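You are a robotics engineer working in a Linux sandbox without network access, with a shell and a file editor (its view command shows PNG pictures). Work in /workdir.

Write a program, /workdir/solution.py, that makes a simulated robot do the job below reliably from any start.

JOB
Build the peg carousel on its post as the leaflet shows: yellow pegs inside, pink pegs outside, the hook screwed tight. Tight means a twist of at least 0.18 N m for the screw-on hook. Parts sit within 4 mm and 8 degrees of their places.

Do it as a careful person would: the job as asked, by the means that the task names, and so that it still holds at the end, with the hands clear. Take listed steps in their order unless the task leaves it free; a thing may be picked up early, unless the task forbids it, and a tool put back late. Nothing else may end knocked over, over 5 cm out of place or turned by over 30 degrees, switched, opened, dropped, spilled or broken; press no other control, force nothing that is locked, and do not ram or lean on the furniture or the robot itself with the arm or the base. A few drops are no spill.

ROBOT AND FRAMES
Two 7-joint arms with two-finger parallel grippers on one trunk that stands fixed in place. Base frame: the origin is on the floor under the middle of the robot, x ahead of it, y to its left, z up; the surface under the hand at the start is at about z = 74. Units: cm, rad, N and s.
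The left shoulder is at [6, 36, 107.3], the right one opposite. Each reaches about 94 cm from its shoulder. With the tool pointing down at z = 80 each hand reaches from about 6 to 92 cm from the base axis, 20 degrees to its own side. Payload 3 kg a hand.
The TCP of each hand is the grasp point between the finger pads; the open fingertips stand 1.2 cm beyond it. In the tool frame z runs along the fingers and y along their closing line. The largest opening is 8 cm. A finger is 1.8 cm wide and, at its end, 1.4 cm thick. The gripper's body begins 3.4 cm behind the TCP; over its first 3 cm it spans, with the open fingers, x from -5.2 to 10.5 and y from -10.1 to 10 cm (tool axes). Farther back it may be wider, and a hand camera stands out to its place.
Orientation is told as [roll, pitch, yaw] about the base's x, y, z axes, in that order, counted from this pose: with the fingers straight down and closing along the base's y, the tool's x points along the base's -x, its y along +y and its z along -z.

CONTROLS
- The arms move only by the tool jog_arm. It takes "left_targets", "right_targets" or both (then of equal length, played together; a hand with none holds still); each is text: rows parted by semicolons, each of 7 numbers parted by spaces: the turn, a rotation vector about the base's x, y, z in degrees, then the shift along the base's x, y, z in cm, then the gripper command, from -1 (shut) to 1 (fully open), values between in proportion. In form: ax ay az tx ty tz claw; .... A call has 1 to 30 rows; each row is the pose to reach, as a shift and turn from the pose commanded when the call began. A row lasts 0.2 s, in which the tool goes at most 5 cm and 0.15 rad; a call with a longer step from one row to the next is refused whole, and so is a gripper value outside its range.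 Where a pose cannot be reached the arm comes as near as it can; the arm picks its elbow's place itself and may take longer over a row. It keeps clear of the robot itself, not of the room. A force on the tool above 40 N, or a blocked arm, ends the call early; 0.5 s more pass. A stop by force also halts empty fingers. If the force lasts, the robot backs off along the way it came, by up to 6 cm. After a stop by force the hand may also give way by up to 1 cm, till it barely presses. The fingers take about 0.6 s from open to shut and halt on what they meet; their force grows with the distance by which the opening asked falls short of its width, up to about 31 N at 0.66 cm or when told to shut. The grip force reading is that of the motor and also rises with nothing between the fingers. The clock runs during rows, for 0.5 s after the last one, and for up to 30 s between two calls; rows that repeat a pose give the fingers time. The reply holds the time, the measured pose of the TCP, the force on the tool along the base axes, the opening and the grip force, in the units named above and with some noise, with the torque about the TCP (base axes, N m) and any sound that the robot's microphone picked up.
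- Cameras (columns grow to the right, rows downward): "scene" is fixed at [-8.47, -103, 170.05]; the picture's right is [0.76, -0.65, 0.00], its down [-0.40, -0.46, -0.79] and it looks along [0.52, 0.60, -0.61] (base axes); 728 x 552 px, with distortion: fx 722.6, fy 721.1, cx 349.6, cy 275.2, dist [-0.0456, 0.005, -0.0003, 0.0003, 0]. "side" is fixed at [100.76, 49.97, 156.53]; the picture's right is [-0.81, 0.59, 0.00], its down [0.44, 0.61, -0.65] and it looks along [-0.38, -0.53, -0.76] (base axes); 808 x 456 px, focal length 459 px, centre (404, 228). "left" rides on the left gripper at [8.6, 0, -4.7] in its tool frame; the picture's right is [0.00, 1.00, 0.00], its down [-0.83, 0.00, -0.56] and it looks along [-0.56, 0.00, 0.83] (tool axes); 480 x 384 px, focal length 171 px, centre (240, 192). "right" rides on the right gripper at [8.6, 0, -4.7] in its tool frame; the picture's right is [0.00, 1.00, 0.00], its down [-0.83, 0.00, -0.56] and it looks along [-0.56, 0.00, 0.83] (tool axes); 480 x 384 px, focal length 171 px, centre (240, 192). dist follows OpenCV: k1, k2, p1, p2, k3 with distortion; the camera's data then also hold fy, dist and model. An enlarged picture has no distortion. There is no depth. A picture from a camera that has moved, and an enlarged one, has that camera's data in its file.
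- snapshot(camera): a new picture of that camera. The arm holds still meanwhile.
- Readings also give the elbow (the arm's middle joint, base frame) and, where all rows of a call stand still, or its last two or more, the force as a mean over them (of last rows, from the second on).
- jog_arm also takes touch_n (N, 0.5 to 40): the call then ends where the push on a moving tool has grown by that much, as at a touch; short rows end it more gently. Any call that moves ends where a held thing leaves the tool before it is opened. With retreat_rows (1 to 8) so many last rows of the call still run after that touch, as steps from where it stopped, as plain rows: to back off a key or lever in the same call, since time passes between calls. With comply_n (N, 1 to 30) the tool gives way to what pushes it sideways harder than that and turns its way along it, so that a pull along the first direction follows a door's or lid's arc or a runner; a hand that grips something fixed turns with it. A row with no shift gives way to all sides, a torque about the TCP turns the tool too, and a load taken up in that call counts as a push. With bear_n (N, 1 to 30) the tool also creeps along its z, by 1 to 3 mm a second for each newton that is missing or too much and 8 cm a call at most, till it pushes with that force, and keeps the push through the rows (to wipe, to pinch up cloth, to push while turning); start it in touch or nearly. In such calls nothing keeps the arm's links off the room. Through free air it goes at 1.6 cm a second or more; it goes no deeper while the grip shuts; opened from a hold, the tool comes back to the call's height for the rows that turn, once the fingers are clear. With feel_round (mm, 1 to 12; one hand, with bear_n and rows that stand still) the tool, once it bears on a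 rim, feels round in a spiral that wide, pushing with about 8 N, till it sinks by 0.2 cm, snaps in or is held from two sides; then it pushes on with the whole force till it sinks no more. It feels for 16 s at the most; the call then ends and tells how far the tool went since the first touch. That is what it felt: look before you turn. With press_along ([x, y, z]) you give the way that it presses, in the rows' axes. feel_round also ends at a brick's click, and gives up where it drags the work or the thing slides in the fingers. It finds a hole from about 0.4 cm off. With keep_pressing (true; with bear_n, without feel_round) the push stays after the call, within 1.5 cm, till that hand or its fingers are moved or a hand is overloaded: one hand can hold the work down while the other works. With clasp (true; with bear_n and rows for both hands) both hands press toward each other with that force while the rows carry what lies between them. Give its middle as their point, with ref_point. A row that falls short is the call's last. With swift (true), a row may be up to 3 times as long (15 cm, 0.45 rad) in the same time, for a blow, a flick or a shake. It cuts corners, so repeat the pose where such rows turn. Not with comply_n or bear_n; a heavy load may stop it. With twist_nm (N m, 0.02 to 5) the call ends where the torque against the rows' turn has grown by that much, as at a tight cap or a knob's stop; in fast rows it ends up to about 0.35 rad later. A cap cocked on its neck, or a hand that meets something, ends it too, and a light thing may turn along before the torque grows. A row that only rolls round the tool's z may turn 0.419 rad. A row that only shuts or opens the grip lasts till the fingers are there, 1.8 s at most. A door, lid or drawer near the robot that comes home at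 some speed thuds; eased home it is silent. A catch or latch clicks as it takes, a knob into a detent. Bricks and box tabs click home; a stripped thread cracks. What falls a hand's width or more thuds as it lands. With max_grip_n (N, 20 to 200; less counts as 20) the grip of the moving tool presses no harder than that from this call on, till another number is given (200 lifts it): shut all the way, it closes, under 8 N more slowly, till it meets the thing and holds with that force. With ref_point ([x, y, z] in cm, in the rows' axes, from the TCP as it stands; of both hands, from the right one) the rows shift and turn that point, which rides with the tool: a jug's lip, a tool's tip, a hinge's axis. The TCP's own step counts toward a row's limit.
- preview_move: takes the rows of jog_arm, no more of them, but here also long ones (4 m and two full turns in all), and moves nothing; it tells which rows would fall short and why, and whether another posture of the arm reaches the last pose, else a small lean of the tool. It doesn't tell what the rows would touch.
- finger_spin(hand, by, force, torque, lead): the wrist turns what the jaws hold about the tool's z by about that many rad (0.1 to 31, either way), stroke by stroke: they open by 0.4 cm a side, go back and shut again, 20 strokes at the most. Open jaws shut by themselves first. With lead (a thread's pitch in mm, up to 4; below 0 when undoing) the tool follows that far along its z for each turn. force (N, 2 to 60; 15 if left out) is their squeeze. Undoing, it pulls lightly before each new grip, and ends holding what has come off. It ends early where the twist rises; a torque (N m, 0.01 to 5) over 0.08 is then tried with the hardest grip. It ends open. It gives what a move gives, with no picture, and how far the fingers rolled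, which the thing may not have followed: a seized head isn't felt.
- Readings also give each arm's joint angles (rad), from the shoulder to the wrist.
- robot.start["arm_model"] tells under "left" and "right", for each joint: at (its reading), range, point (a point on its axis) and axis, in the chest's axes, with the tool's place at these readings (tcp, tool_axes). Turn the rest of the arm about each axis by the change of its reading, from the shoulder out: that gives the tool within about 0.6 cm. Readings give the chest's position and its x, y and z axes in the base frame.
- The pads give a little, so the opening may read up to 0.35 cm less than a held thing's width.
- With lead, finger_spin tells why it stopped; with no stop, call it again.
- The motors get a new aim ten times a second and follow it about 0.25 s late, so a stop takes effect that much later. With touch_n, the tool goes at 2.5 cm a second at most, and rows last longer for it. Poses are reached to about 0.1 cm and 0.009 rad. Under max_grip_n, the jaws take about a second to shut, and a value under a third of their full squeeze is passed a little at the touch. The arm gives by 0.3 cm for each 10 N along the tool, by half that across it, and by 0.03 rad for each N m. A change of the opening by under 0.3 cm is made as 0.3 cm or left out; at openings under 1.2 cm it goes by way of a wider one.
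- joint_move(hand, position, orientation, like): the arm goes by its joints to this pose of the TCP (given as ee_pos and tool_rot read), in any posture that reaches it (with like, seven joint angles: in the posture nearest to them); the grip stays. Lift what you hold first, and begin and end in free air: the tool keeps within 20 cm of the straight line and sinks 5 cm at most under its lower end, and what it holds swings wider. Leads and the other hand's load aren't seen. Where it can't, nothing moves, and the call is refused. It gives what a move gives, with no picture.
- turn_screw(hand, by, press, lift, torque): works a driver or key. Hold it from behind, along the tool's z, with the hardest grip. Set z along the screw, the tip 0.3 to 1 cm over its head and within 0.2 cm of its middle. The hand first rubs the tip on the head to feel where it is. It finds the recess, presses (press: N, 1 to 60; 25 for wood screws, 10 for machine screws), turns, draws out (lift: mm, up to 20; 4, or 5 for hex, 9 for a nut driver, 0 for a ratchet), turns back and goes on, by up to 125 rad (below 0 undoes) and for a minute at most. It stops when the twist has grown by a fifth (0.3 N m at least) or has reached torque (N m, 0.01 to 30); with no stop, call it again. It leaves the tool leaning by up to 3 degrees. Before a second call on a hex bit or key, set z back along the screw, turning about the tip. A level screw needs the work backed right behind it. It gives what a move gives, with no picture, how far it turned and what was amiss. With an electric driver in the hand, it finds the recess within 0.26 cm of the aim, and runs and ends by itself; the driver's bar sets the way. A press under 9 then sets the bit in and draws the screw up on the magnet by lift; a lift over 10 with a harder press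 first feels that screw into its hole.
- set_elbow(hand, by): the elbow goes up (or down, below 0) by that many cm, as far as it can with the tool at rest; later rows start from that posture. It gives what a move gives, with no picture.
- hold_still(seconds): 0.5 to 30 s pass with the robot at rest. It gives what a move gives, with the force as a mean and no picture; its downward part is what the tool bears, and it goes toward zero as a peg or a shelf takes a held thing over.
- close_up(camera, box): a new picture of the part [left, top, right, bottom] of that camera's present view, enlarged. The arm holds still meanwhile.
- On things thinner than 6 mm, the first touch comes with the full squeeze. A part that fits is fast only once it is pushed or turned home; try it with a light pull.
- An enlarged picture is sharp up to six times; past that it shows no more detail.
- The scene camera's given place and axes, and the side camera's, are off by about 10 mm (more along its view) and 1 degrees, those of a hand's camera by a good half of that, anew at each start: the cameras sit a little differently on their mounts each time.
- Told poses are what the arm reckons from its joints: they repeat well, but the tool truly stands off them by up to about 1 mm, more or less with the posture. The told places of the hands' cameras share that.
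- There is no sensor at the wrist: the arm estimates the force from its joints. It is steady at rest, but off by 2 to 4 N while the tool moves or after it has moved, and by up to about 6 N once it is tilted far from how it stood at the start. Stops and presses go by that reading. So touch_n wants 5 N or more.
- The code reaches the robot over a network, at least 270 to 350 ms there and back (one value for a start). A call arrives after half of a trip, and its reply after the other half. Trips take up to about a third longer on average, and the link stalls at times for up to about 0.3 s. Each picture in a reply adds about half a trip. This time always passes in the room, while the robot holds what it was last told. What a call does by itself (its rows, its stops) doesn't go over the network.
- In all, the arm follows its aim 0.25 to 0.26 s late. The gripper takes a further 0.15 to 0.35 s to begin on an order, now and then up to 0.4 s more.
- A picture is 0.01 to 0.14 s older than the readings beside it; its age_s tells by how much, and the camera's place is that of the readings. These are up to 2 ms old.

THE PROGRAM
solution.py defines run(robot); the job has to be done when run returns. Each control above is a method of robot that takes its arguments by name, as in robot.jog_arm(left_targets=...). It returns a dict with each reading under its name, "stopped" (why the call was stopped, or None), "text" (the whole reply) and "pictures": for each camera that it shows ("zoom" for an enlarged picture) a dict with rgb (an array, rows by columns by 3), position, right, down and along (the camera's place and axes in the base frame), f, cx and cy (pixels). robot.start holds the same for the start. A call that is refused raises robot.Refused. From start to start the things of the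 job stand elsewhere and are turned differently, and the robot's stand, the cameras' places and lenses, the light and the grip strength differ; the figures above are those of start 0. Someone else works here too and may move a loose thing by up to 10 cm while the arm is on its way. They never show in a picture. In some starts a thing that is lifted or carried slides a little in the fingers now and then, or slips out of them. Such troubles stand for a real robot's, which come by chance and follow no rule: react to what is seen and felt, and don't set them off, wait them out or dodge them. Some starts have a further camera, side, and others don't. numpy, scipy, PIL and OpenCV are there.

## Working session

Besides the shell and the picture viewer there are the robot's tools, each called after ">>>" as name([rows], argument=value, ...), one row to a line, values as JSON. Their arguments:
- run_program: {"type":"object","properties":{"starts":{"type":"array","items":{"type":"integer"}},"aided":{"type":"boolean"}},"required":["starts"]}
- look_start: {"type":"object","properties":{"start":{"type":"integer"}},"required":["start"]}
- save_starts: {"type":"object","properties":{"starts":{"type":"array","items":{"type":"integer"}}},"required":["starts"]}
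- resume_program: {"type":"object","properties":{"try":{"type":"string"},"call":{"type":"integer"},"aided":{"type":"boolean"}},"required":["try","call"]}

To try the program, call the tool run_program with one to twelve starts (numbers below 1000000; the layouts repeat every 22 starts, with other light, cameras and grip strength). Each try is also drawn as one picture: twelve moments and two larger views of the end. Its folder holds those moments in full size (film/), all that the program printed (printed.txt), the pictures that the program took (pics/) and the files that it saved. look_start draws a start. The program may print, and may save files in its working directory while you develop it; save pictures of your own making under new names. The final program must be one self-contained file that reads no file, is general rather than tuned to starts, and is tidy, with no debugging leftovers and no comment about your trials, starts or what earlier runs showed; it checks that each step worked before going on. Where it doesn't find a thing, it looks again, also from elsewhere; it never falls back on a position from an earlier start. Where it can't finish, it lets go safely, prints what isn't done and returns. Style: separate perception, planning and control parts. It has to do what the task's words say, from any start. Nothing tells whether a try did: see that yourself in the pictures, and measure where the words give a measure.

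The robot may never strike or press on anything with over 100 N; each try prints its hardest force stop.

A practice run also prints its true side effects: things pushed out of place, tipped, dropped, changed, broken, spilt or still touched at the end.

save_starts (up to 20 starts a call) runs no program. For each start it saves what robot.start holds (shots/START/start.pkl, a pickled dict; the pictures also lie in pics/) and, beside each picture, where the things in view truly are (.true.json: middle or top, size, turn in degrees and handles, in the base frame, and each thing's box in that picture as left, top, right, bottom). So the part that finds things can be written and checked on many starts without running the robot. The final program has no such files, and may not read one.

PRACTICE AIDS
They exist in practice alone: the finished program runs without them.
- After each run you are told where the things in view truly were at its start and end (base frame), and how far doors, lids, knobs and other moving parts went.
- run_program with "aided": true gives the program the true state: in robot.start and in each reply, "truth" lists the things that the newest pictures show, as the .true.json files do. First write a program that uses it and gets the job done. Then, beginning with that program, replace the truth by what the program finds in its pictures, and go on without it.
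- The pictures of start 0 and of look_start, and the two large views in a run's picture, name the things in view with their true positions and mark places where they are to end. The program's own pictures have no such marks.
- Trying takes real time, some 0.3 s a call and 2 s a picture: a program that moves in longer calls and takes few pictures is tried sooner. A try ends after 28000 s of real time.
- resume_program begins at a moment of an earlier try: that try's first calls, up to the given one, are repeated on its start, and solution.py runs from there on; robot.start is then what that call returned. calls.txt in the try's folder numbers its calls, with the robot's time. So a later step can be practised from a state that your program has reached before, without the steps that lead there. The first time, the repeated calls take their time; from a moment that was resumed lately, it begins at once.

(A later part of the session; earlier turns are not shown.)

```bash
cd /workdir && sed -n 1,290p src/i_skills.py
```

```text
class Worker:
    """The robot's skills. Each checks its own outcome, and raises Trouble with the hand in free air if that is bad."""

    def __init__(self, robot):
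        self.rig, self.scene = Rig(robot), Scene()
        self.hold, self.last_seen, self.safe_height = None, None, TABLE
        self.mishaps, self.searched, self.vain_looks = [], [], []

    def planner(self):
        return Planner(self.rig, self.scene, self.mishaps)

    def mishap(self, hand, tool, words):
        """A Trouble to raise; later plans shun the tool pose at which it came about."""
        self.mishaps.append((hand, tool))
        return Trouble(words)

    def holds(self, hand):
        return self.hold is not None and self.hold.hand == hand

    # Moving

    def travel(self, hand, target, opening=None):
        """Through free air to a pose; an empty hand's jaws go to the opening on the way."""
        rig, opening = self.rig, None if self.holds(hand) else opening
        route = self.planner().route(hand, target, max(opening or 0, rig.opening(hand)), self.hold, self.safe_height)
        if route is None:
            self.draw_back(hand)
            raise self.mishap(hand, target, f"the {hand} hand has no free way")
        if opening:
            rig.claws[hand] = rig.claw_for(opening)
        arrived, bumped = rig.follow(hand, route), bool(rig.stopped)
        self.feel_hold()
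        if not arrived:
            if bumped:
                self.back_off(hand, route)
            raise self.mishap(hand, target, f"the {hand} hand {'met something' if bumped else 'fell short'} on its way")
        if opening and abs(rig.opening(hand) - opening) > 0.3:
            rig.set_opening(hand, opening)

    def back_off(self, hand, route):
        """After a bump: goes back a little along the route and then up, and travels higher from now on."""
        rig = self.rig
        tool = rig.tool(hand)
        behind = route.path[:1 + np.argmin([np.dot(gap(at, tool), (1, 10)) for at in route.path])]
        rig.glide(hand, *behind[::-1][:4], touch_n=15)
        rig.glide(hand, shifted(rig.tool(hand), Z * 4), touch_n=10)
        self.safe_height = max(self.safe_height, tool[2, 3]) + 8

    def draw_back(self, hand):
        """Raises the elbows, and feels its way a little up and toward the shoulder if the hand is down low."""
        for each in HANDS:
            self.rig.call("set_elbow", hand=each, by=15)
        tool = self.rig.tool(hand)
        homeward = unit(self.rig.chains[hand].points[0] - tool[:3, 3])
        if tool[2, 3] < TABLE + 28:
            self.rig.glide(hand, shifted(tool, 4 * unit(Z - tool[:3, 2] + 0.5 * homeward)), touch_n=8)

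    def park(self, hand):
        if gap(self.rig.tool(hand), PARKED[hand])[0] > 2:
            self.travel(hand, PARKED[hand])

    def go_to_work(self, hand, target, opening=None):
        self.park(OTHER[hand])
        self.travel(hand, target, opening)

    # Looking

    def view_past(self, hand, *zoom):
        """A picture in which a held part only stands in the way."""
        view = self.rig.view(hand, *zoom)
        view.blockers += [self.hold.part.moved(self.carried().at)] if self.hold else []
        return view

    def survey(self):
        """Finds the table and the fixtures from high up, and then the parts and the cameras' true places from nearer."""
        rig, scene = self.rig, self.scene
        views = [rig.as_view(hand, rig.robot.start["pictures"][hand]) for hand in HANDS]
        for stations in STATIONS:
            for hand in sorted(HANDS, key=lambda hand: -abs(rig.tool(OTHER[hand])[1, 3] - stations[hand][1, 3])):
                self.travel(hand, stations[hand])
            views += [rig.view(hand) for hand in HANDS]
            for view in views[-2:]:
                view.camera.grey = table_grey(view)
            scene.table = Table(views)
            scene.discover(views, scene.FIXTURES, 1)
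            if not scene.missing(scene.FIXTURES):
                break
        else:
            raise Trouble("the post, the rack and the leaflet can't all be found")
        post = scene.the("post")
        places, weights = scene.whereabouts(post.middle, 36)
        unseen = weights
        for hand in HANDS:
            earlier, unseen = [], np.maximum(unseen, 0.3 * weights)
            for _ in range(3):
                views.append(self.look_out([hand], places, unseen, earlier)[1])
                unseen = unseen * (1 - 0.75 * made_out(views[-1], places, scene.things))
        views.append(self.close_look(post, POST_SHOULDER + SPIGOT_LENGTH))
        scene.calibrate(views, list(rig.cameras.values()))
        scene.discover(views)
        self.searched = views
        for view in views:
            view.forget_workings()

    def look_out(self, hands, places, weights, earlier, zoom=()):
        """Takes one of the hands to where it sees much of the weighted places, and gives it with its picture."""
        lookout = self.planner().lookout(hands, places, weights, earlier, self.hold)
        if lookout is None:
            raise Trouble("there is no place to look from")
        hand, tool = lookout
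        self.go_to_work(hand, tool, MAX_OPENING)
        earlier.append(tool)
        return hand, self.view_past(hand, *zoom)

    def close_look(self, thing, height, radius=7.5, earlier=None):
        """An enlarged picture of a thing from above."""
        ring = thing.at[:3, 3] + Z * height + polygon(8) @ np.eye(2, 3) * 0.6 * radius
        return self.look_out(HANDS, ring, np.ones(8), [] if earlier is None else earlier, (thing.middle, radius))[1]

    def search(self):
        """Looks for what is missing, first where it was last seen and then ever farther round."""
        scene, views, earlier = self.scene, self.searched, []
        middle = scene.the("post").middle if self.last_seen is None else self.last_seen
        unseen = 1.0
        for spread in (12, 14, 18, 24, 30, 40, 50, 60, 70, 80) if not views else (80,) * 8:
            places, weights = scene.whereabouts(middle, spread)
            weights = weights * unseen * (0.001 + scene.suspicion(views, places) ** 2)
            views.append(self.look_out(HANDS, places, weights, earlier)[1])
            del earlier[:-1]
            scene.review(views[-1])
            scene.discover(views[-4:])
            scene.discover_aloft(views[-2:])
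            if not scene.missing():
                break
            unseen = unseen * (1 - 0.8 * made_out(views[-1], places, scene.things))
        views.clear()

    def look_at(self, hand, part):
        """Sees exactly where a loose part lies, from the hand above it."""
        view = self.view_past(hand, part.middle, part.shape.radius + 3.5)
        if not self.scene.identify(part, view):
            self.forget(part)
            self.scene.review(self.view_past(hand))
            raise self.mishap(hand, self.rig.tool(hand), f"the {part.kind} isn't where it was")
        self.scene.review(view)

    def look_again(self, part, hands=HANDS):
        """The same from a lookout; after a failure, the next one is turned otherwise."""
        marks = apply(part.at, part.shape.core)
        self.look_at(self.look_out(hands, marks, np.ones(len(marks)), self.vain_looks)[0], part)
        self.vain_looks.clear()

    def forget(self, part):
        self.last_seen, self.searched = part.middle, []
        self.scene.forget(part)

    # Holding

    def carried(self):
        """The held part, at the pose that the tool gives it."""
        hold = self.hold
        hold.part.at = self.rig.tool(hold.hand) @ inverse(hold.grip)
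        return hold.part

    def feel_hold(self):
        """Gives the held part up for lost if the jaws have shut on nothing."""
        hold = self.hold
        if hold and self.rig.stopped:
            self.rig.call("hold_still", seconds=1)
        if hold and self.rig.opening(hold.hand) < 0.4:
            self.forget(self.carried())
            self.hold = None
            self.rig.set_opening(hold.hand, min(hold.site.width + LET_GO, MAX_OPENING))
            raise Trouble(f"the {hold.part.kind} isn't in the {hold.hand} hand")

    def view_hold(self, views=None):
        """Finds out how the part sits in the fingers. Tells whether it could be made out."""
        hold, part, tool = self.hold, self.carried(), self.rig.tool(self.hold.hand)
        seen = self.scene.see_in_hand(part, tool, views or [self.rig.view(hold.hand, part.middle, part.shape.radius + 2)])
        hold.grip = inverse(part.at) @ tool
        return seen

    def see_hold(self, views=None):
        """Makes sure of how the part sits in the fingers, and tells whether that is much as it was thought to."""
        self.feel_hold()
        hold, part, before = self.hold, self.hold.part, self.carried().at
        if not self.view_hold(views):
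            hold.unsure = True
            raise Trouble(f"the {part.kind} can't be made out in the {hold.hand} hand")
        far, angle = gap(spun(part.at, before) if hold.site.closing is None or part.shape is PEG else part.at, before)
        return far < 0.5 and angle < 0.15

    def let_go(self, way):
        """Opens the hand a little and draws it back."""
        hold, rig = self.hold, self.rig
        self.carried().state, self.hold = "loose", None
        rig.set_opening(hold.hand, min(rig.opening(hold.hand) + LET_GO, MAX_OPENING))
        rig.glide(hold.hand, shifted(rig.tool(hold.hand), 0.4 * way), touch_n=12)
        if not rig.stopped:
            rig.glide(hold.hand, shifted(rig.tool(hold.hand), 0.6 * way))

    def close_in(self, pick):
        """Takes the hand over the part, and sees how that lies. Gives the pick as it then has to be."""
        hand, part = pick.hold.hand, pick.hold.part
        for _ in range(3):
            hidden = self.planner().hidden(part, pick.hover) > HIDDEN
            if hidden:
                self.look_again(part, [hand])
            else:
                self.go_to_work(hand, pick.hover, pick.opening)
                self.look_at(hand, part)
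            planned, pick = pick, self.planner().repick(pick)
            if pick is None:
                raise self.mishap(hand, planned.tool, f"the {part.kind} can't be gripped as planned")
            if hidden:
                break
            if gap(pick.hover, planned.hover)[0] < 0.8 and abs(pick.opening - planned.opening) < 0.1:
                return pick
        self.go_to_work(hand, pick.hover, pick.opening)
        return pick

    def pick(self, pick):
        pick = self.close_in(pick)
        rig, hand, part = self.rig, pick.hold.hand, pick.hold.part
        rig.glide(hand, pick.hover, shifted(pick.tool, unit(pick.way) * 3.5))
        if not rig.glide(hand, pick.tool, touch_n=9) and gap(rig.tool(hand), pick.tool)[0] > 0.25:
            rig.glide(hand, pick.hover)
            self.scene.review(rig.view(hand))
            raise self.mishap(hand, pick.tool, f"the fingers met something on the way to the {part.kind}")
        if abs(rig.shut(hand) - pick.hold.site.width + 0.1) > 0.6:
            rig.set_opening(hand, pick.opening)
            rig.glide(hand, pick.hover)
            self.scene.review(rig.view(hand))
            raise self.mishap(hand, pick.tool, f"the fingers missed the {part.kind}")
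        self.hold, part.state = pick.hold, "held"
        part.lay_at.append(part.middle)
        rig.glide(hand, pick.hover)
        self.see_hold()

    def push(self, push):
        """With the held peg or the shut fingers, once a closer look bears the plan out."""
        rig, hand, part = self.rig, push.hand, push.part
        before = part.at
        self.look_again(part, [hand])
        far, angle = gap(spun(part.at, before) if part.shape.rolls else part.at, before)
        if far > 0.3 or angle > 0.1:
            return
        self.go_to_work(hand, shifted(push.tool, push.way))
        if self.hold and not self.see_hold():
            return
        if not self.hold:
            rig.shut(hand)
        rig.glide(hand, shifted(push.tool, unit(push.way) * 3.5))
        if rig.glide(hand, push.tool, touch_n=7):
            rig.glide(hand, shifted(push.tool, push.stroke), step=0.5, touch_n=8)
        moved = rig.tool(hand)[:3, 3] - push.tool[:3, 3]
        rig.glide(hand, shifted(rig.tool(hand), -0.15 * unit(push.stroke) + push.way))
        self.mishaps.append((hand, push.tool))
        part.at = shifted(part.at, moved * (0.6, 0.6, 0))
        self.forget(part)

    def put_down(self, lay):
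        rig, hand, part = self.rig, self.hold.hand, self.hold.part
        self.go_to_work(hand, lay.hover)
        if not self.hold.unsure and not self.see_hold():
            return
        rig.glide(hand, shifted(lay.tool, Z * 3.5))
        self.feel_hold()
        rig.glide(hand, lay.tool, touch_n=7)
        self.feel_hold()
        self.let_go(lay.way)
        if self.planner().hidden(part, rig.tool(hand)) > HIDDEN:
            self.look_again(part, [hand])
        else:
            self.look_at(hand, part)

    def lower_and_let_go(self):
        """Takes the held part straight down till it meets something, and leaves it there."""
        hand, part = self.hold.hand, self.carried()
        self.rig.glide(hand, shifted(self.rig.tool(hand), Z * (TABLE - part.skin()[:, 2].min())), touch_n=6)
        self.mishaps.append((hand, self.rig.tool(hand)))
        self.let_go(Z * 12)
        self.forget(part)

    def hand_over(self, other, at):
        rig, hold, part = self.rig, self.hold, self.hold.part
        back, opening = pose(-Z * STAND_OFF), min(other.site.width + LET_GO, MAX_OPENING)
        self.go_to_work(hold.hand, at @ hold.grip)
```

```bash
cd /workdir && sed -n 290,545p src/i_skills.py
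```

```text
        self.go_to_work(hold.hand, at @ hold.grip)
        self.travel(other.hand, at @ other.grip @ back, opening)
        if not self.see_hold([rig.view(hand, self.carried().middle, part.shape.radius + 2) for hand in HANDS]):
            return
        target = (spun(part.at, at) if other.site.closing is None else part.at) @ other.grip
        rig.glide(other.hand, target @ back, target @ pose(-Z * 2.5))
        there = rig.glide(other.hand, target, touch_n=8)
        if not there or abs(rig.shut(other.hand) - other.site.width + 0.1) > 0.4:
            rig.set_opening(other.hand, opening)
            rig.glide(other.hand, target @ back)
            self.feel_hold()
            raise self.mishap(other.hand, target, f"the {other.hand} hand didn't get hold of the {part.kind}")
        self.let_go(-STAND_OFF * rig.tool(hold.hand)[:3, 2])
        self.hold, part.state = Hold(other.hand, part, other.site, inverse(part.at) @ rig.tool(other.hand)), "held"
        rig.glide(other.hand, rig.tool(other.hand) @ back)
        self.see_hold()

    # Mounting

    def aim(self, seat):
        """Hovers the part over its place by pictures that show both. Gives the tool's last pose, unless the part has slid."""
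        rig, hold, part = self.rig, self.hold, self.hold.part
        lift, tool = Z * (FITTINGS[part.kind].entry + HOVER), seat.tool
        for _ in range(4):
            goal = seat.carrier.at @ seat.place
            view = rig.view(hold.hand, (self.carried().middle + goal[:3, 3] - Z * 2) / 2, part.shape.radius + 4.5)
            if not self.see_hold([view]):
                return None
            self.scene.see_carrier(seat.carrier, [view], part)
            goal = seat.carrier.at @ seat.place
            tool = (spun(goal, part.at) if part.shape.rolls else goal) @ hold.grip
            far, angle = gap(shifted(tool, lift), rig.tool(hold.hand))
            rig.glide(hold.hand, shifted(tool, lift))
            if far < 0.3 and angle < 0.04:
                break
        return tool

    def mount(self, seat):
        rig, hand, part = self.rig, self.hold.hand, self.hold.part
        fitting = FITTINGS[part.kind]
        hover = shifted(seat.tool, Z * (fitting.entry + HOVER))
        self.go_to_work(hand, shifted(hover, Z * 0.7))
        tool = self.aim(seat)
        if tool is None:
            return
        rig.glide(hand, shifted(tool, -Z * 0.2), touch_n=fitting.push)
        if not self.gets_on(seat):
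            rig.glide(hand, shifted(rig.tool(hand), Z * (hover[2, 3] - rig.tool(hand)[2, 3])))
            raise self.mishap(hand, seat.tool, f"the {part.kind} doesn't go on")
        if part.shape is HOOK:
            self.stroke(hand, STROKE, bear_n=4)
        self.let_go(Z * 5)
        self.check_mounted(part, seat.carrier, seat.place, rig.view(hand, part.middle, part.shape.radius + 2))

    def height_over(self, seat):
        """How far the held part is over its place; an arm is looked at, since it may have swung in the fingers."""
        self.feel_hold()
        if self.hold.part.shape is ARM:
            self.view_hold()
        return self.carried().at[2, 3] - (seat.carrier.at @ seat.place)[2, 3]

    def gets_on(self, seat):
        """Feels round for the part's place if need be. Tells whether the part is on, if not quite home where it is an arm."""
        rig, hand, part = self.rig, self.hold.hand, self.hold.part
        fitting = FITTINGS[part.kind]
        if self.height_over(seat) < 0.35:
            return True
        if angle_between(part.at[:3, 2], Z) < 0.2:
            rig.jog(hand, rig.rows(hand, [rig.tool(hand)] * 2), bear_n=fitting.push, feel_round=4, press_along=[0, 0, -1])
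        return self.height_over(seat) < (fitting.entry - 1 if part.shape is ARM else 0.35)

    def press_home(self, part, goal):
        """Presses the part down if it has stuck on the way to its place, and then gives a picture of it."""
        rig, (x, y, height) = self.rig, part.at[:3, 3] - goal[:3, 3]
        stuck = part.shape is not HOOK and np.hypot(x, y) < 0.7 and 0.2 < height < FITTINGS[part.kind].entry - 0.5
        press = self.planner().press(part, goal) if stuck else None
        if press is None:
            return None
        hand, tool = press
        self.go_to_work(hand, shifted(tool, Z * (height + 3)))
        rig.shut(hand)
        rig.glide(hand, tool, touch_n=15)
        rig.glide(hand, shifted(tool, Z * 6))
        rig.set_opening(hand, SCREW_OPENING)
        return rig.view(hand, part.middle, part.shape.radius + 2)

    def check_mounted(self, part, carrier, place, view):
        """By this picture, or else by one from elsewhere. A part that can't be got home is looked for anew."""
        def shows_it_home(view):
            if view and part.shape is PEG:
                self.scene.see_carrier(carrier, [view], part)
            return view and self.scene.sits_home(part, carrier, place, [view])

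        if not (shows_it_home(view) or shows_it_home(self.close_look(part, 0, part.shape.radius + 2, [view.blockers[0].at]))
                or shows_it_home(self.press_home(part, carrier.at @ place))):
            self.forget(part)
            raise Trouble(f"the {part.kind} isn't seen in its place")
        part.state = "mounted"

    def arm_views(self):
        """Goes round the carousel, and gives each of its arms with an enlarged picture of it."""
        unseen, earlier = self.scene.of("arm", "mounted"), []
        while unseen and len(earlier) < 7:
            holes = [apply(arm.at, [(x, 0, ARM_SOCKET_TOP) for x in ARM_HOLES.values()]) for arm in unseen]
            hand, whole = self.look_out(HANDS, np.vstack(holes), np.ones(2 * len(holes)), earlier)
            for arm, places in list(zip(unseen, holes)):
                if made_out(whole, places, self.scene.things).min() > 0.5 - 0.06 * len(earlier):
                    unseen.remove(arm)
                    yield arm, self.rig.view(hand, arm.middle, 8)
        if unseen:
            raise Trouble("not all arms of the carousel can be seen")

    def inspect(self):
        """Sees how the arms stand now that the hook holds them, and that the pegs so far hang in them."""
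        scene, doubtful = self.scene, []
        hub = scene.the("hub")
        for arm, view in self.arm_views():
            arm.at = level = pose((*arm.at[:2, 3], hub.at[2, 3] + HUB_DECK), frame(hub.at[:3, 2], arm.at[:3, 0]))
            if not scene.see_arm(arm, [view]):
                doubtful.append((arm, hub, inverse(hub.at) @ level, view))
            for kind in ("yellow peg", "pink peg"):
                place = FITTINGS[kind].places[0]
                doubtful += [(peg, arm, place, view) for peg in scene.of(kind, "mounted")
                             if gap(peg.at, arm.at @ place)[0] < 2.5 and not scene.sits_home(peg, arm, place, [view])]
        for doubt in doubtful:
            self.check_mounted(*doubt)

    # Screwing

    def round_post(self, hand, angle, swing, lead=0.0):
        """Poses that turn the tool clockwise about the hub's axis, and sink it by `lead` for each whole turn."""
        axis, tool = self.scene.the("hub").at[:3, 3], self.rig.tool(hand)
        angles = np.linspace(0, angle, 2 + int(abs(angle) / swing))[1:]
        return [shifted(twisted(tool, np.r_[0, 0, 0, -Z * a], axis), -Z * lead * a / (2 * np.pi)) for a in angles]

    def stroke(self, hand, angle, swing=0.13, **options):
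        rows = self.rig.rows(hand, self.round_post(hand, angle, swing, HOOK_PITCH))
        self.rig.jog(hand, rows, **options)

    def see_hook(self, hand):
        hook = self.scene.the("hook")
        if not self.scene.see_on_stud(hook, [self.rig.view(hand, hook.middle, 6)]):
            self.forget(hook)
            raise Trouble("the hook isn't seen in its place")

    def reach_for_hook(self):
        """Puts the open fingers round the top of the mounted hook. Gives the hand."""
        rig, hook = self.rig, self.scene.the("hook")
        options = self.planner().screwing_grips(hook)
        if not options:
            raise Trouble("no hand can turn the hook")
        hand, tool = options[0]
        self.go_to_work(hand, shifted(tool, Z * 5), SCREW_OPENING)
        self.see_hook(hand)
        tools = [at for _, at in self.planner().screwing_grips(hook, [hand]) if gap(at, tool)[1] < 1]
        tool = tools[0] if tools else tool
        rig.glide(hand, shifted(tool, Z * 5))
        if not rig.glide(hand, tool, touch_n=8):
            rig.glide(hand, shifted(tool, Z * 5))
            raise self.mishap(hand, tool, "the fingers met the hook")
        return hand

    def leave_hook(self, hand):
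        self.rig.set_opening(hand, SCREW_OPENING)
        self.rig.glide(hand, shifted(self.rig.tool(hand), Z * 6))
        self.see_hook(hand)

    def grip_ring(self, hand):
        if not 0.4 < self.rig.shut(hand) < 1.5:
            self.leave_hook(hand)
            raise Trouble("the fingers missed the hook's ring")

    def twist_held(self, hand):
        """How much the twist on the wrist drops as the fingers open; the reading's drift is the same both times."""
        held = self.rig.twist(hand)
        self.rig.set_opening(hand, 2.5)
        return held - self.rig.twist(hand)

    def turn_hook(self, hand, twists):
        """One stroke, in small steps where the twist is up. Notes the twists felt, and tells whether the hook is tight."""
        rig, hook = self.rig, self.scene.the("hook")
        left = min(STROKE, rig.chains[hand].roll_left(rig.joints(hand)) - 0.45)
        while left > 0.03:
            self.grip_ring(hand)
            before, asked = rig.tool(hand), min(0.05 if twists[-1] > 0.1 else STROKE / 2, left)
            self.stroke(hand, asked, 0.06, twist_nm=0.22)
            left -= max(-rotvec(rig.tool(hand)[:3, :3] @ before[:3, :3].T)[2], 0.01) if rig.stopped else asked
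            hook.at = rig.tool(hand) @ inverse(before) @ hook.at
            twists.append(self.twist_held(hand))
            if twists[-1] > TIGHT and twists[-2] > 0.6 * TIGHT:
                return True
        return False

    def screw_hook(self):
        """Turns the hook half a turn at a time till it is well tight, and sees that it has come down on the arms."""
        rig, hand, twists = self.rig, self.reach_for_hook(), [0.0]
        for _ in range(12):
            tight = self.turn_hook(hand, twists)
            if tight:
                break
            rig.set_opening(hand, SCREW_OPENING)
            if not rig.glide(hand, *self.round_post(hand, -STROKE, 0.5)):
                break
        self.leave_hook(hand)
        if not tight or self.scene.the("hook").at[2, 3] - self.scene.the("hub").at[2, 3] > HUB_SHOULDER + 0.35:
            raise Trouble("the hook isn't screwed down")

    # Truing up

    def turn_carousel(self, angle):
        """By the hook, clockwise, within the play that the hub has on the post."""
        hand = self.reach_for_hook()
        self.grip_ring(hand)
        self.stroke(hand, angle, 0.02)
        self.scene.turn_mounted(-angle)
        self.leave_hook(hand)

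    def centre_hub(self):
        """Checks the carousel, and sets it in the middle of its play on the post."""
        self.inspect()
        for tolerance in (0.01, 0.017):
            twist = self.scene.twist_on_post()
            if abs(twist) < tolerance:
                break
            self.turn_carousel(np.clip(twist, -0.06, 0.06))
            self.inspect()

    def straighten(self, arm):
        """Swings an arm straight on its pin: the jaws close in on its end, just short of a grip."""
        rig, straddle = self.rig, self.planner().straddle(arm)
        if straddle:
            hand, tool = straddle
            self.go_to_work(hand, shifted(tool, Z * 5), STRADDLE_OPENING)
            if rig.glide(hand, tool, touch_n=8):
                for opening in (ARM_WIDTH + 1.2, ARM_WIDTH + 0.1, STRADDLE_OPENING):
                    rig.set_opening(hand, opening)
            rig.glide(hand, shifted(tool, Z * 5))

    def true_up(self):
        """Checks the finished carousel, and sets its hub and its arms in the middle of their play."""
        scene = self.scene
        self.centre_hub()
        for tolerance in (0.18, 0.25, 0.3):
            crooked = [arm for arm in scene.of("arm", "mounted") if abs(scene.aside(arm)) > tolerance]
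            if not crooked:
                return
            for arm in crooked:
                self.straighten(arm)
            self.inspect()
        if max(abs(scene.aside(arm)) for arm in scene.of("arm", "mounted")) > 0.35:
            raise Trouble("the carousel's arms aren't straight")
```

```bash
cd /workdir && cat src/b_shapes.py && cat src/f_room.py
```

```text
# ======================================================================================================================
# The things of the job, as measured. Each frame has its z up where the thing sits in the finished carousel.
# ======================================================================================================================

ARM_THICKNESS, ARM_WIDTH, ARM_END, ARM_SOCKET_TOP = 1.2, 2.7, 12.5, 2.8
ARM_HOLES = {"yellow": 5.3, "pink": 10.8}
HUB_DECK, HUB_PIN_RADIUS, HUB_PIN_TOP, HUB_SHOULDER, HUB_TOP = 2.9, 3.5, 5.6, 5.7, 7.4
PEG_LENGTH, PEG_HEAD, PEG_HEAD_RADIUS, PEG_SHANK_END = 6.9, 1.3, 1.1, 2.9
HOOK_RING_MIDDLE, HOOK_RING_RADIUS, HOOK_WIRE, HOOK_CAUGHT, HOOK_PITCH = 5.4, 1.7, 0.42, 6.5, 0.25
POST_PLATE, POST_SHOULDER, SPIGOT_LENGTH = 1.0, 8.6, 2.15
RACK_HALF, RACK_TOP, RACK_PITCH, PEG_IN_RACK = (9.5, 7.0), 6.45, 5.0, 1.4
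RACK_HOLES = [(i * RACK_PITCH, j * RACK_PITCH, RACK_TOP) for i in (-1.5, -0.5, 0.5, 1.5) for j in (-1, 0, 1)]
LEAFLET_WIDTH, LEAFLET_HEIGHT, LEAFLET_LEAN = 42.0, 29.7, 0.47

ARM = Shape([box((1.025, ARM_END), (-ARM_WIDTH / 2, ARM_WIDTH / 2), (0, ARM_THICKNESS)),
             box((-1.025, 1.025), (-0.93, 0.93), (0, ARM_SOCKET_TOP))],
            [rim(SQUARE * (0.625, 0.525), 0, 0, ARM_SOCKET_TOP),
             *(rim(polygon(20) * 0.88, x, 0, ARM_THICKNESS) for x in ARM_HOLES.values())])

HUB = Shape([lathe([(0, 1.85), (2.4, 1.85)]), lathe([(2.4, 5.1), (HUB_DECK, 5.1)], 48),
             lathe([(HUB_DECK, 1.2), (HUB_SHOULDER, 1.2)]), lathe([(HUB_SHOULDER, 0.8), (7.1, 0.8), (HUB_TOP, 0.6)]),
             *(Solid(SQUARE, [(HUB_DECK, 0.6, 0.5), (5.33, 0.6, 0.5), (HUB_PIN_TOP, 0.45, 0.35)],
                     turn(Z * k * np.pi / 3) @ pose((HUB_PIN_RADIUS, 0, 0))) for k in range(6))])

PEG = Shape([lathe([(-PEG_HEAD, PEG_HEAD_RADIUS), (-0.2, PEG_HEAD_RADIUS), (0, 0.88)]),
             lathe([(-PEG_SHANK_END, 0.78), (-PEG_HEAD, 0.78)]),
             Solid(SQUARE, [(-PEG_LENGTH, 0.3, 0.42), (-6.1, 0.59, 0.42), (-PEG_SHANK_END, 0.59, 0.42)])], rolls=True)


def hook_shape():
    bend = np.linspace(-1.39, 3.25, 11)
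    path = [(0, 0, 2.4), (0, 0, 3.5),
            *((HOOK_RING_RADIUS * np.cos(a), 0, HOOK_RING_MIDDLE + HOOK_RING_RADIUS * np.sin(a)) for a in bend)]
    return Shape([lathe([(0, 2.9), (0.5, 2.9)], 40), lathe([(0.5, 1.5), (2.2, 1.5), (2.4, 1.3)])],
                 soft=[rod(a, b, HOOK_WIRE) for a, b in zip(path, path[1:])], rolls=True)


HOOK = hook_shape()
PLATE = box((-4, 4), (-4, 4), (0, POST_PLATE))
COLUMN = [lathe([(POST_PLATE, 1.6), (POST_SHOULDER, 1.6)]),
          lathe([(POST_SHOULDER, 0.92), (POST_SHOULDER + SPIGOT_LENGTH - 0.28, 0.92), (POST_SHOULDER + SPIGOT_LENGTH, 0.7)], 6)]
TABS = [box((-1.2, 1.2), ys, (0, 0.22)) for ys in ((-6.2, -3.9), (3.9, 6.2))]
POST, POST_BUT_PLATE = Shape([PLATE, *TABS, *COLUMN]), Shape([*TABS, *COLUMN])


def rack_shape():
    (a, b), board, floor, wall = RACK_HALF, 0.7, 0.55, 0.8
    return Shape([box((-a, a), (-b, b), (RACK_TOP - board, RACK_TOP)), box((-a, a), (-b, b), (0, floor)),
                  box((-a, wall - a), (-b, b), (floor, RACK_TOP - board)),
                  box((a - wall, a), (-b, b), (floor, RACK_TOP - board))],
                 [rim(polygon(16) * 0.86, *hole) for hole in RACK_HOLES], 0.4)


RACK = rack_shape()
LEAFLET = Shape([box((0, 0.2), (-LEAFLET_WIDTH / 2, LEAFLET_WIDTH / 2), (0, LEAFLET_HEIGHT), turn(Y * LEAFLET_LEAN))],
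                spacing=0.8)


@dataclass
class Fitting:
    """How parts of one kind go on their carrier: the places there, how far they slide on, and the most lean of the hand."""
    carrier: str
    places: list
    entry: float
    spins: np.ndarray
    lean: float
    push: float = 12.0


def peg_fitting(colour):
    return Fitting("arm", [pose((ARM_HOLES[colour], 0, ARM_THICKNESS + PEG_HEAD))], PEG_LENGTH - PEG_HEAD, all_round(24), 0.55)


FITTINGS = {
    "hub": Fitting("post", [pose(Z * POST_SHOULDER) @ turn(Z * np.pi / 6)], SPIGOT_LENGTH, all_round(6), 0.85),
    "arm": Fitting("hub", [turn(Z * angle) @ pose((HUB_PIN_RADIUS, 0, HUB_DECK)) for angle in all_round(6)],
                   HUB_PIN_TOP - HUB_DECK, np.zeros(1), 0.85),
    "hook": Fitting("hub", [pose(Z * HOOK_CAUGHT)], HUB_TOP - HOOK_CAUGHT, all_round(24), 0.15),
    "yellow peg": peg_fitting("yellow"),
    "pink peg": peg_fitting("pink"),
}

# The gripper, in its tool frame.
FINGER_REACH, FINGER_HALF_WIDTH, MAX_OPENING = 1.2, 0.9, 8.0
CAMERA_MOUNT = pose((8.6, 0, -4.7), frame((-0.56, 0, 0.83), Y))
PALM_SOLIDS = [Solid(SQUARE, [(-12.4, 3.2, 10.3), (-9.0, 3.2, 10.3), (-3.4, 1.9, 10.2)]),
               box((-5.25, -2.0), (-1.6, 1.6), (-8.1, -4.45)),
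               lathe([(-25.0, 4.7), (-10.6, 4.7)], 10),
               box((-3.8, 3.8), (-9.7, 9.7), (-15.6, -11.0))]
CAMERA_SOLIDS = [box((-1.45, 1.45), (-1.45, 1.45), (-3.0, -0.3), CAMERA_MOUNT), rod((3, 0, -9.3), (8.5, 0, -7.2), 0.7, 6)]


def finger_solid(opening, side):
    outline = np.array([(1, 0), (1, 1), (-1, 1), (-1, 0)])
    levels = [(-3.4, 1.08, 2.56), (-2.15, 1.05, 2.56), (FINGER_REACH, FINGER_HALF_WIDTH, 1.42)]
    return Solid(outline, levels, turn(Z * np.pi * (side < 0)) @ pose((0, opening / 2, 0)))


FINGER = Shape([finger_solid(0, 1)])
GRIPPER_BODY = Shape(PALM_SOLIDS + CAMERA_SOLIDS, spacing=0.7)


@lru_cache(None)
def _gripper_shape(opening, with_camera):
    return Shape([finger_solid(opening, 1), finger_solid(opening, -1), *PALM_SOLIDS, *CAMERA_SOLIDS * with_camera], spacing=0.6)


def gripper_shape(opening, with_camera=True):
    return _gripper_shape(round(float(opening), 1), with_camera)


# ======================================================================================================================
# Planning, part 2: the free room, routes through it, and places to look from
# ======================================================================================================================

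PARKED = {"left": downward((20, 66, 112), 0.6), "right": downward((20, -66, 112), -0.6)}
STATIONS = [{"left": downward((55, 20, 112), 0, 0.25), "right": downward((55, -34, 112), 0, 0.25)},
            {"left": downward((50, 24, 114), -0.8, 0.3), "right": downward((50, -30, 114), 0.8, 0.3)},
            {"left": downward((64, 12, 113), 0.5, 0.3), "right": downward((64, -40, 113), -0.5, 0.3)}]


class Room:
    """What a hand has to keep clear of: the table, the wall behind it, some things, and points on the other arm."""

    def __init__(self, things, wall, arm):
        self.things, self.wall, self.arm = things, wall, arm

    @cached_property
    def fine(self):
        return np.vstack([self.arm, *(thing.skin() for thing in self.things)])

    @cached_property
    def rough(self):
        return np.vstack([self.arm, *(apply(thing.at, thing.shape.rough_skin) for thing in self.things)])

    @cached_property
    def tree(self):
        return cKDTree(self.rough)

    @cached_property
    def fine_tree(self):
        return cKDTree(self.fine)

    def walls(self, tools, corners):
        """How near these corners, riding with each tool pose, come to the table or the wall."""
        ahead = (tools[:, 0, :3] @ corners.T).max(1) + tools[:, 0, 3]
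        return np.minimum(lowest(tools, corners) - TABLE, self.wall - ahead)

    def for_body(self, tools, fine=True):
        return np.minimum(body_clearance(tools, self.fine if fine else self.rough), self.walls(tools, GRIPPER_BODY.corners))

    def for_load(self, tools, load, fine=False):
        """The clearance of points that ride with the tool."""
        points = np.einsum("nij,mj->nmi", tools[:, :3, :3], load) + tools[:, None, :3, 3]
        free = (self.fine_tree if fine else self.tree).query(points, distance_upper_bound=1 if fine else 5)[0]
        return np.minimum(free.min(1), self.walls(tools, load))

    def for_arm(self, chain, postures):
        middles, radii = chain.balls(postures)
        free = np.minimum(self.tree.query(middles, distance_upper_bound=20)[0], self.wall - middles[..., 0])
        return (np.minimum(free, middles[..., 2] - TABLE) - radii).min(1)

    def for_travel(self, tools, opening, load):
        parts = [self.for_body(tools, False), finger_clearance(tools, opening, self.rough),
                 tools[:, 2, 3] - fingertip_depth(tools, opening) - TABLE]
        return np.minimum.reduce(parts + ([] if load is None else [self.for_load(tools, load)]))


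@dataclass
class Route:
    """Tool poses with their postures. Where it isn't `plain`, the arm can't be left to pick the postures itself."""
    path: np.ndarray
    postures: np.ndarray
    plain: bool


class Router:
    """Finds ways through a room for one hand, with its jaws at some opening and with the points of its load.
    They go across above a given height if they can."""

    def __init__(self, chain, room, opening, load, height):
        self.chain, self.room, self.opening, self.load, self.height = chain, room, opening, load, height

    def clearance(self, tools):
        return self.room.for_travel(np.array(tools), self.opening, self.load)

    def routes(self, start, posture, target):
        """Routes to the target: straight over the top, or else drawing back at either end."""
        final, cost = self.chain.best_postures(target, posture)
        ends = [self.retreats(start, posture), self.retreats(target, final[0])] if np.isfinite(cost[0]) else [[], []]
        pairs = sorted(itertools.product(*ends), key=lambda pair: len(pair[0][0]) + len(pair[1][0]))
        for (out, out_postures), (back, back_postures) in pairs[:12]:
            for path, postures in itertools.islice(self.over_the_top(out[-1], out_postures[-1], back[-1], back_postures[-1]), 2):
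                path = np.concatenate([out[1:], path, back[-2::-1]])
                postures = np.concatenate([out_postures[1:], postures, back_postures[-2::-1]])
                yield Route(path, postures, self.is_plain(posture, path, postures))

    def is_plain(self, posture, path, postures):
        """Whether the arm, picking its own postures along the path, stays clear and ends much as planned."""
        own = self.chain.follow(posture, path)
        return (own is not None and np.abs(own[-1] - postures[-1]).max() < 1.4
                and self.room.for_arm(self.chain, own).min() > min(self.room.for_arm(self.chain, postures).min() - 0.7, 2))

    def retreats(self, tool, posture):
        """Straight ways from a pose on which the room gets no tighter, the first of no length."""
        homeward = unit((self.chain.points[0] - tool[:3, 3]) * (1, 1, 0))
        outward = Y * np.sign(self.chain.points[0, 1])
        found = [(tool[None], posture[None])]
        for shift in (-9 * tool[:3, 2], 14 * outward, 14 * homeward + 5 * Z, 22 * unit(outward - tool[:3, 2])):
            path = np.concatenate([[tool], steps_through([tool, shifted(tool, shift)], 2, 1)])
            postures, reached = self.chain.solve(path, [posture] * len(path))
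            free = self.clearance(path), self.room.for_arm(self.chain, postures)
            if reached.all() and all(each.min() > min(each[0] - 0.2, 2) for each in free):
                found.append((path, postures))
        return found

    def over_the_top(self, start, posture, target, final):
        """Free ways that go up, across with the wrist turning evenly, and down; the lowest first."""
        chain, room = self.chain, self.room
        count = 2 + int(max(gap(start, target)[0] / 3, np.abs(final - posture).max() / 0.12))
        shares = np.linspace(0, 1, count)[:, None]
        between = posture + shares * (final - posture)
        arc = chain.forward(between)[2]
        arc[0], arc[-1] = start, target
        line = start[:3, 3] + shares * (target[:3, 3] - start[:3, 3])
        at_ends = np.minimum(self.clearance([start, target]) - 0.25, 0.5)
        arm_at_ends = min(room.for_arm(chain, np.array([posture, final])).min() - 0.5, 2.5)
        floors = sorted(np.arange(line[:, 2].min(), 126, 3.5), key=lambda floor: max(self.height - floor, 0))
        for floor, places in itertools.product(floors, (line, arc[:, :3, 3])):
            across = arc.copy()
            across[:, :2, 3], across[:, 2, 3] = places[:, :2], np.maximum(line[:, 2], floor)
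            up, down = steps_through([start, across[0]], 2, 1), steps_through([across[-1], target], 2, 1)
            wanted = np.concatenate([up, across[1:], down])
            postures, reached = chain.solve(wanted, np.vstack([[posture] * len(up), between[1:], [final] * len(down)]))
            path = np.where(reached[:, None, None], wanted, chain.forward(postures)[2])
            away = [np.linalg.norm(path[:, :2, 3] - end[:2, 3], axis=1)
                    + 10 * np.linalg.norm(rotation_errors(path[:, :3, :3], end[None, :3, :3]), axis=1)
                    for end in (start, target)]
            needed = np.minimum(2.2, (at_ends[:, None] + 0.3 * np.array(away)).min(0))
            if (np.abs(np.diff(postures, axis=0)).max() < 0.7 and room.for_arm(chain, postures).min() > arm_at_ends
                    and (self.clearance(path) > needed).all()):
                yield path, postures


def milestones(postures):
    """Indices of some of the postures, near enough each other for the joints to go straight from one to the next."""
    travelled = np.r_[0, np.abs(np.diff(postures, axis=0)).max(1).cumsum()] // 0.5
    return [*np.flatnonzero(np.diff(travelled)), len(postures) - 1]


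def clear_sight(eye, places, things):
    """Whether each place can be seen from the eye, past those of the things that stand tall."""
    clear = np.ones(len(places), bool)
    for thing in things:
        if thing.middle[2] > TABLE + 2.5:
            back = inverse(thing.at)
            clear &= ~thing.shape.hides(apply(back, eye), apply(back, places), -0.2, 0.97)
    return clear


def in_free_view(local):
    """Whether points, given in a hand camera's frame, lie in that part of its picture which the gripper leaves free."""
    x, y, z = np.moveaxis(local, -1, 0)
    return (np.abs(x) < 1.3 * z) & (y > -1.05 * z) & (y < 0.36 * z)


def detail(eye, places):
    """From 0 to 1, how well a hand camera makes out small things at these places."""
    offsets = eye - places
    return np.minimum(30 * offsets[:, 2] / (offsets ** 2).sum(1), 1) ** 2


def made_out(view, places, things):
    """From 0 to 1, how well a picture has shown each place."""
    return detail(view.eye, places) * clear_sight(view.eye, places, things) * in_free_view(apply(inverse(view.at), places))


def lookouts(table, things, places, weights):
    """Tool poses over the table, and how much of the weighted places the hand's camera would make out from each."""
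    turns = np.array([downward((0, 0, 0), yaw, 0.35) for yaw in all_round(8)])
    cameras = turns @ CAMERA_MOUNT
    tools, gains = [], []
    for eye in (table.places(9, 0) + Z * (TABLE + np.array([24, 35]))[:, None, None]).reshape(-1, 3):
        worth = weights * detail(eye, places)
        if worth.sum() > 0.03 * weights.sum():
            gains += list(in_free_view((places - eye) @ cameras[:, :3, :3]) @ (worth * clear_sight(eye, places, things)))
            tools += [shifted(tool, eye - camera[:3, 3]) for tool, camera in zip(turns, cameras)]
    return np.array(tools), np.array(gains)
```

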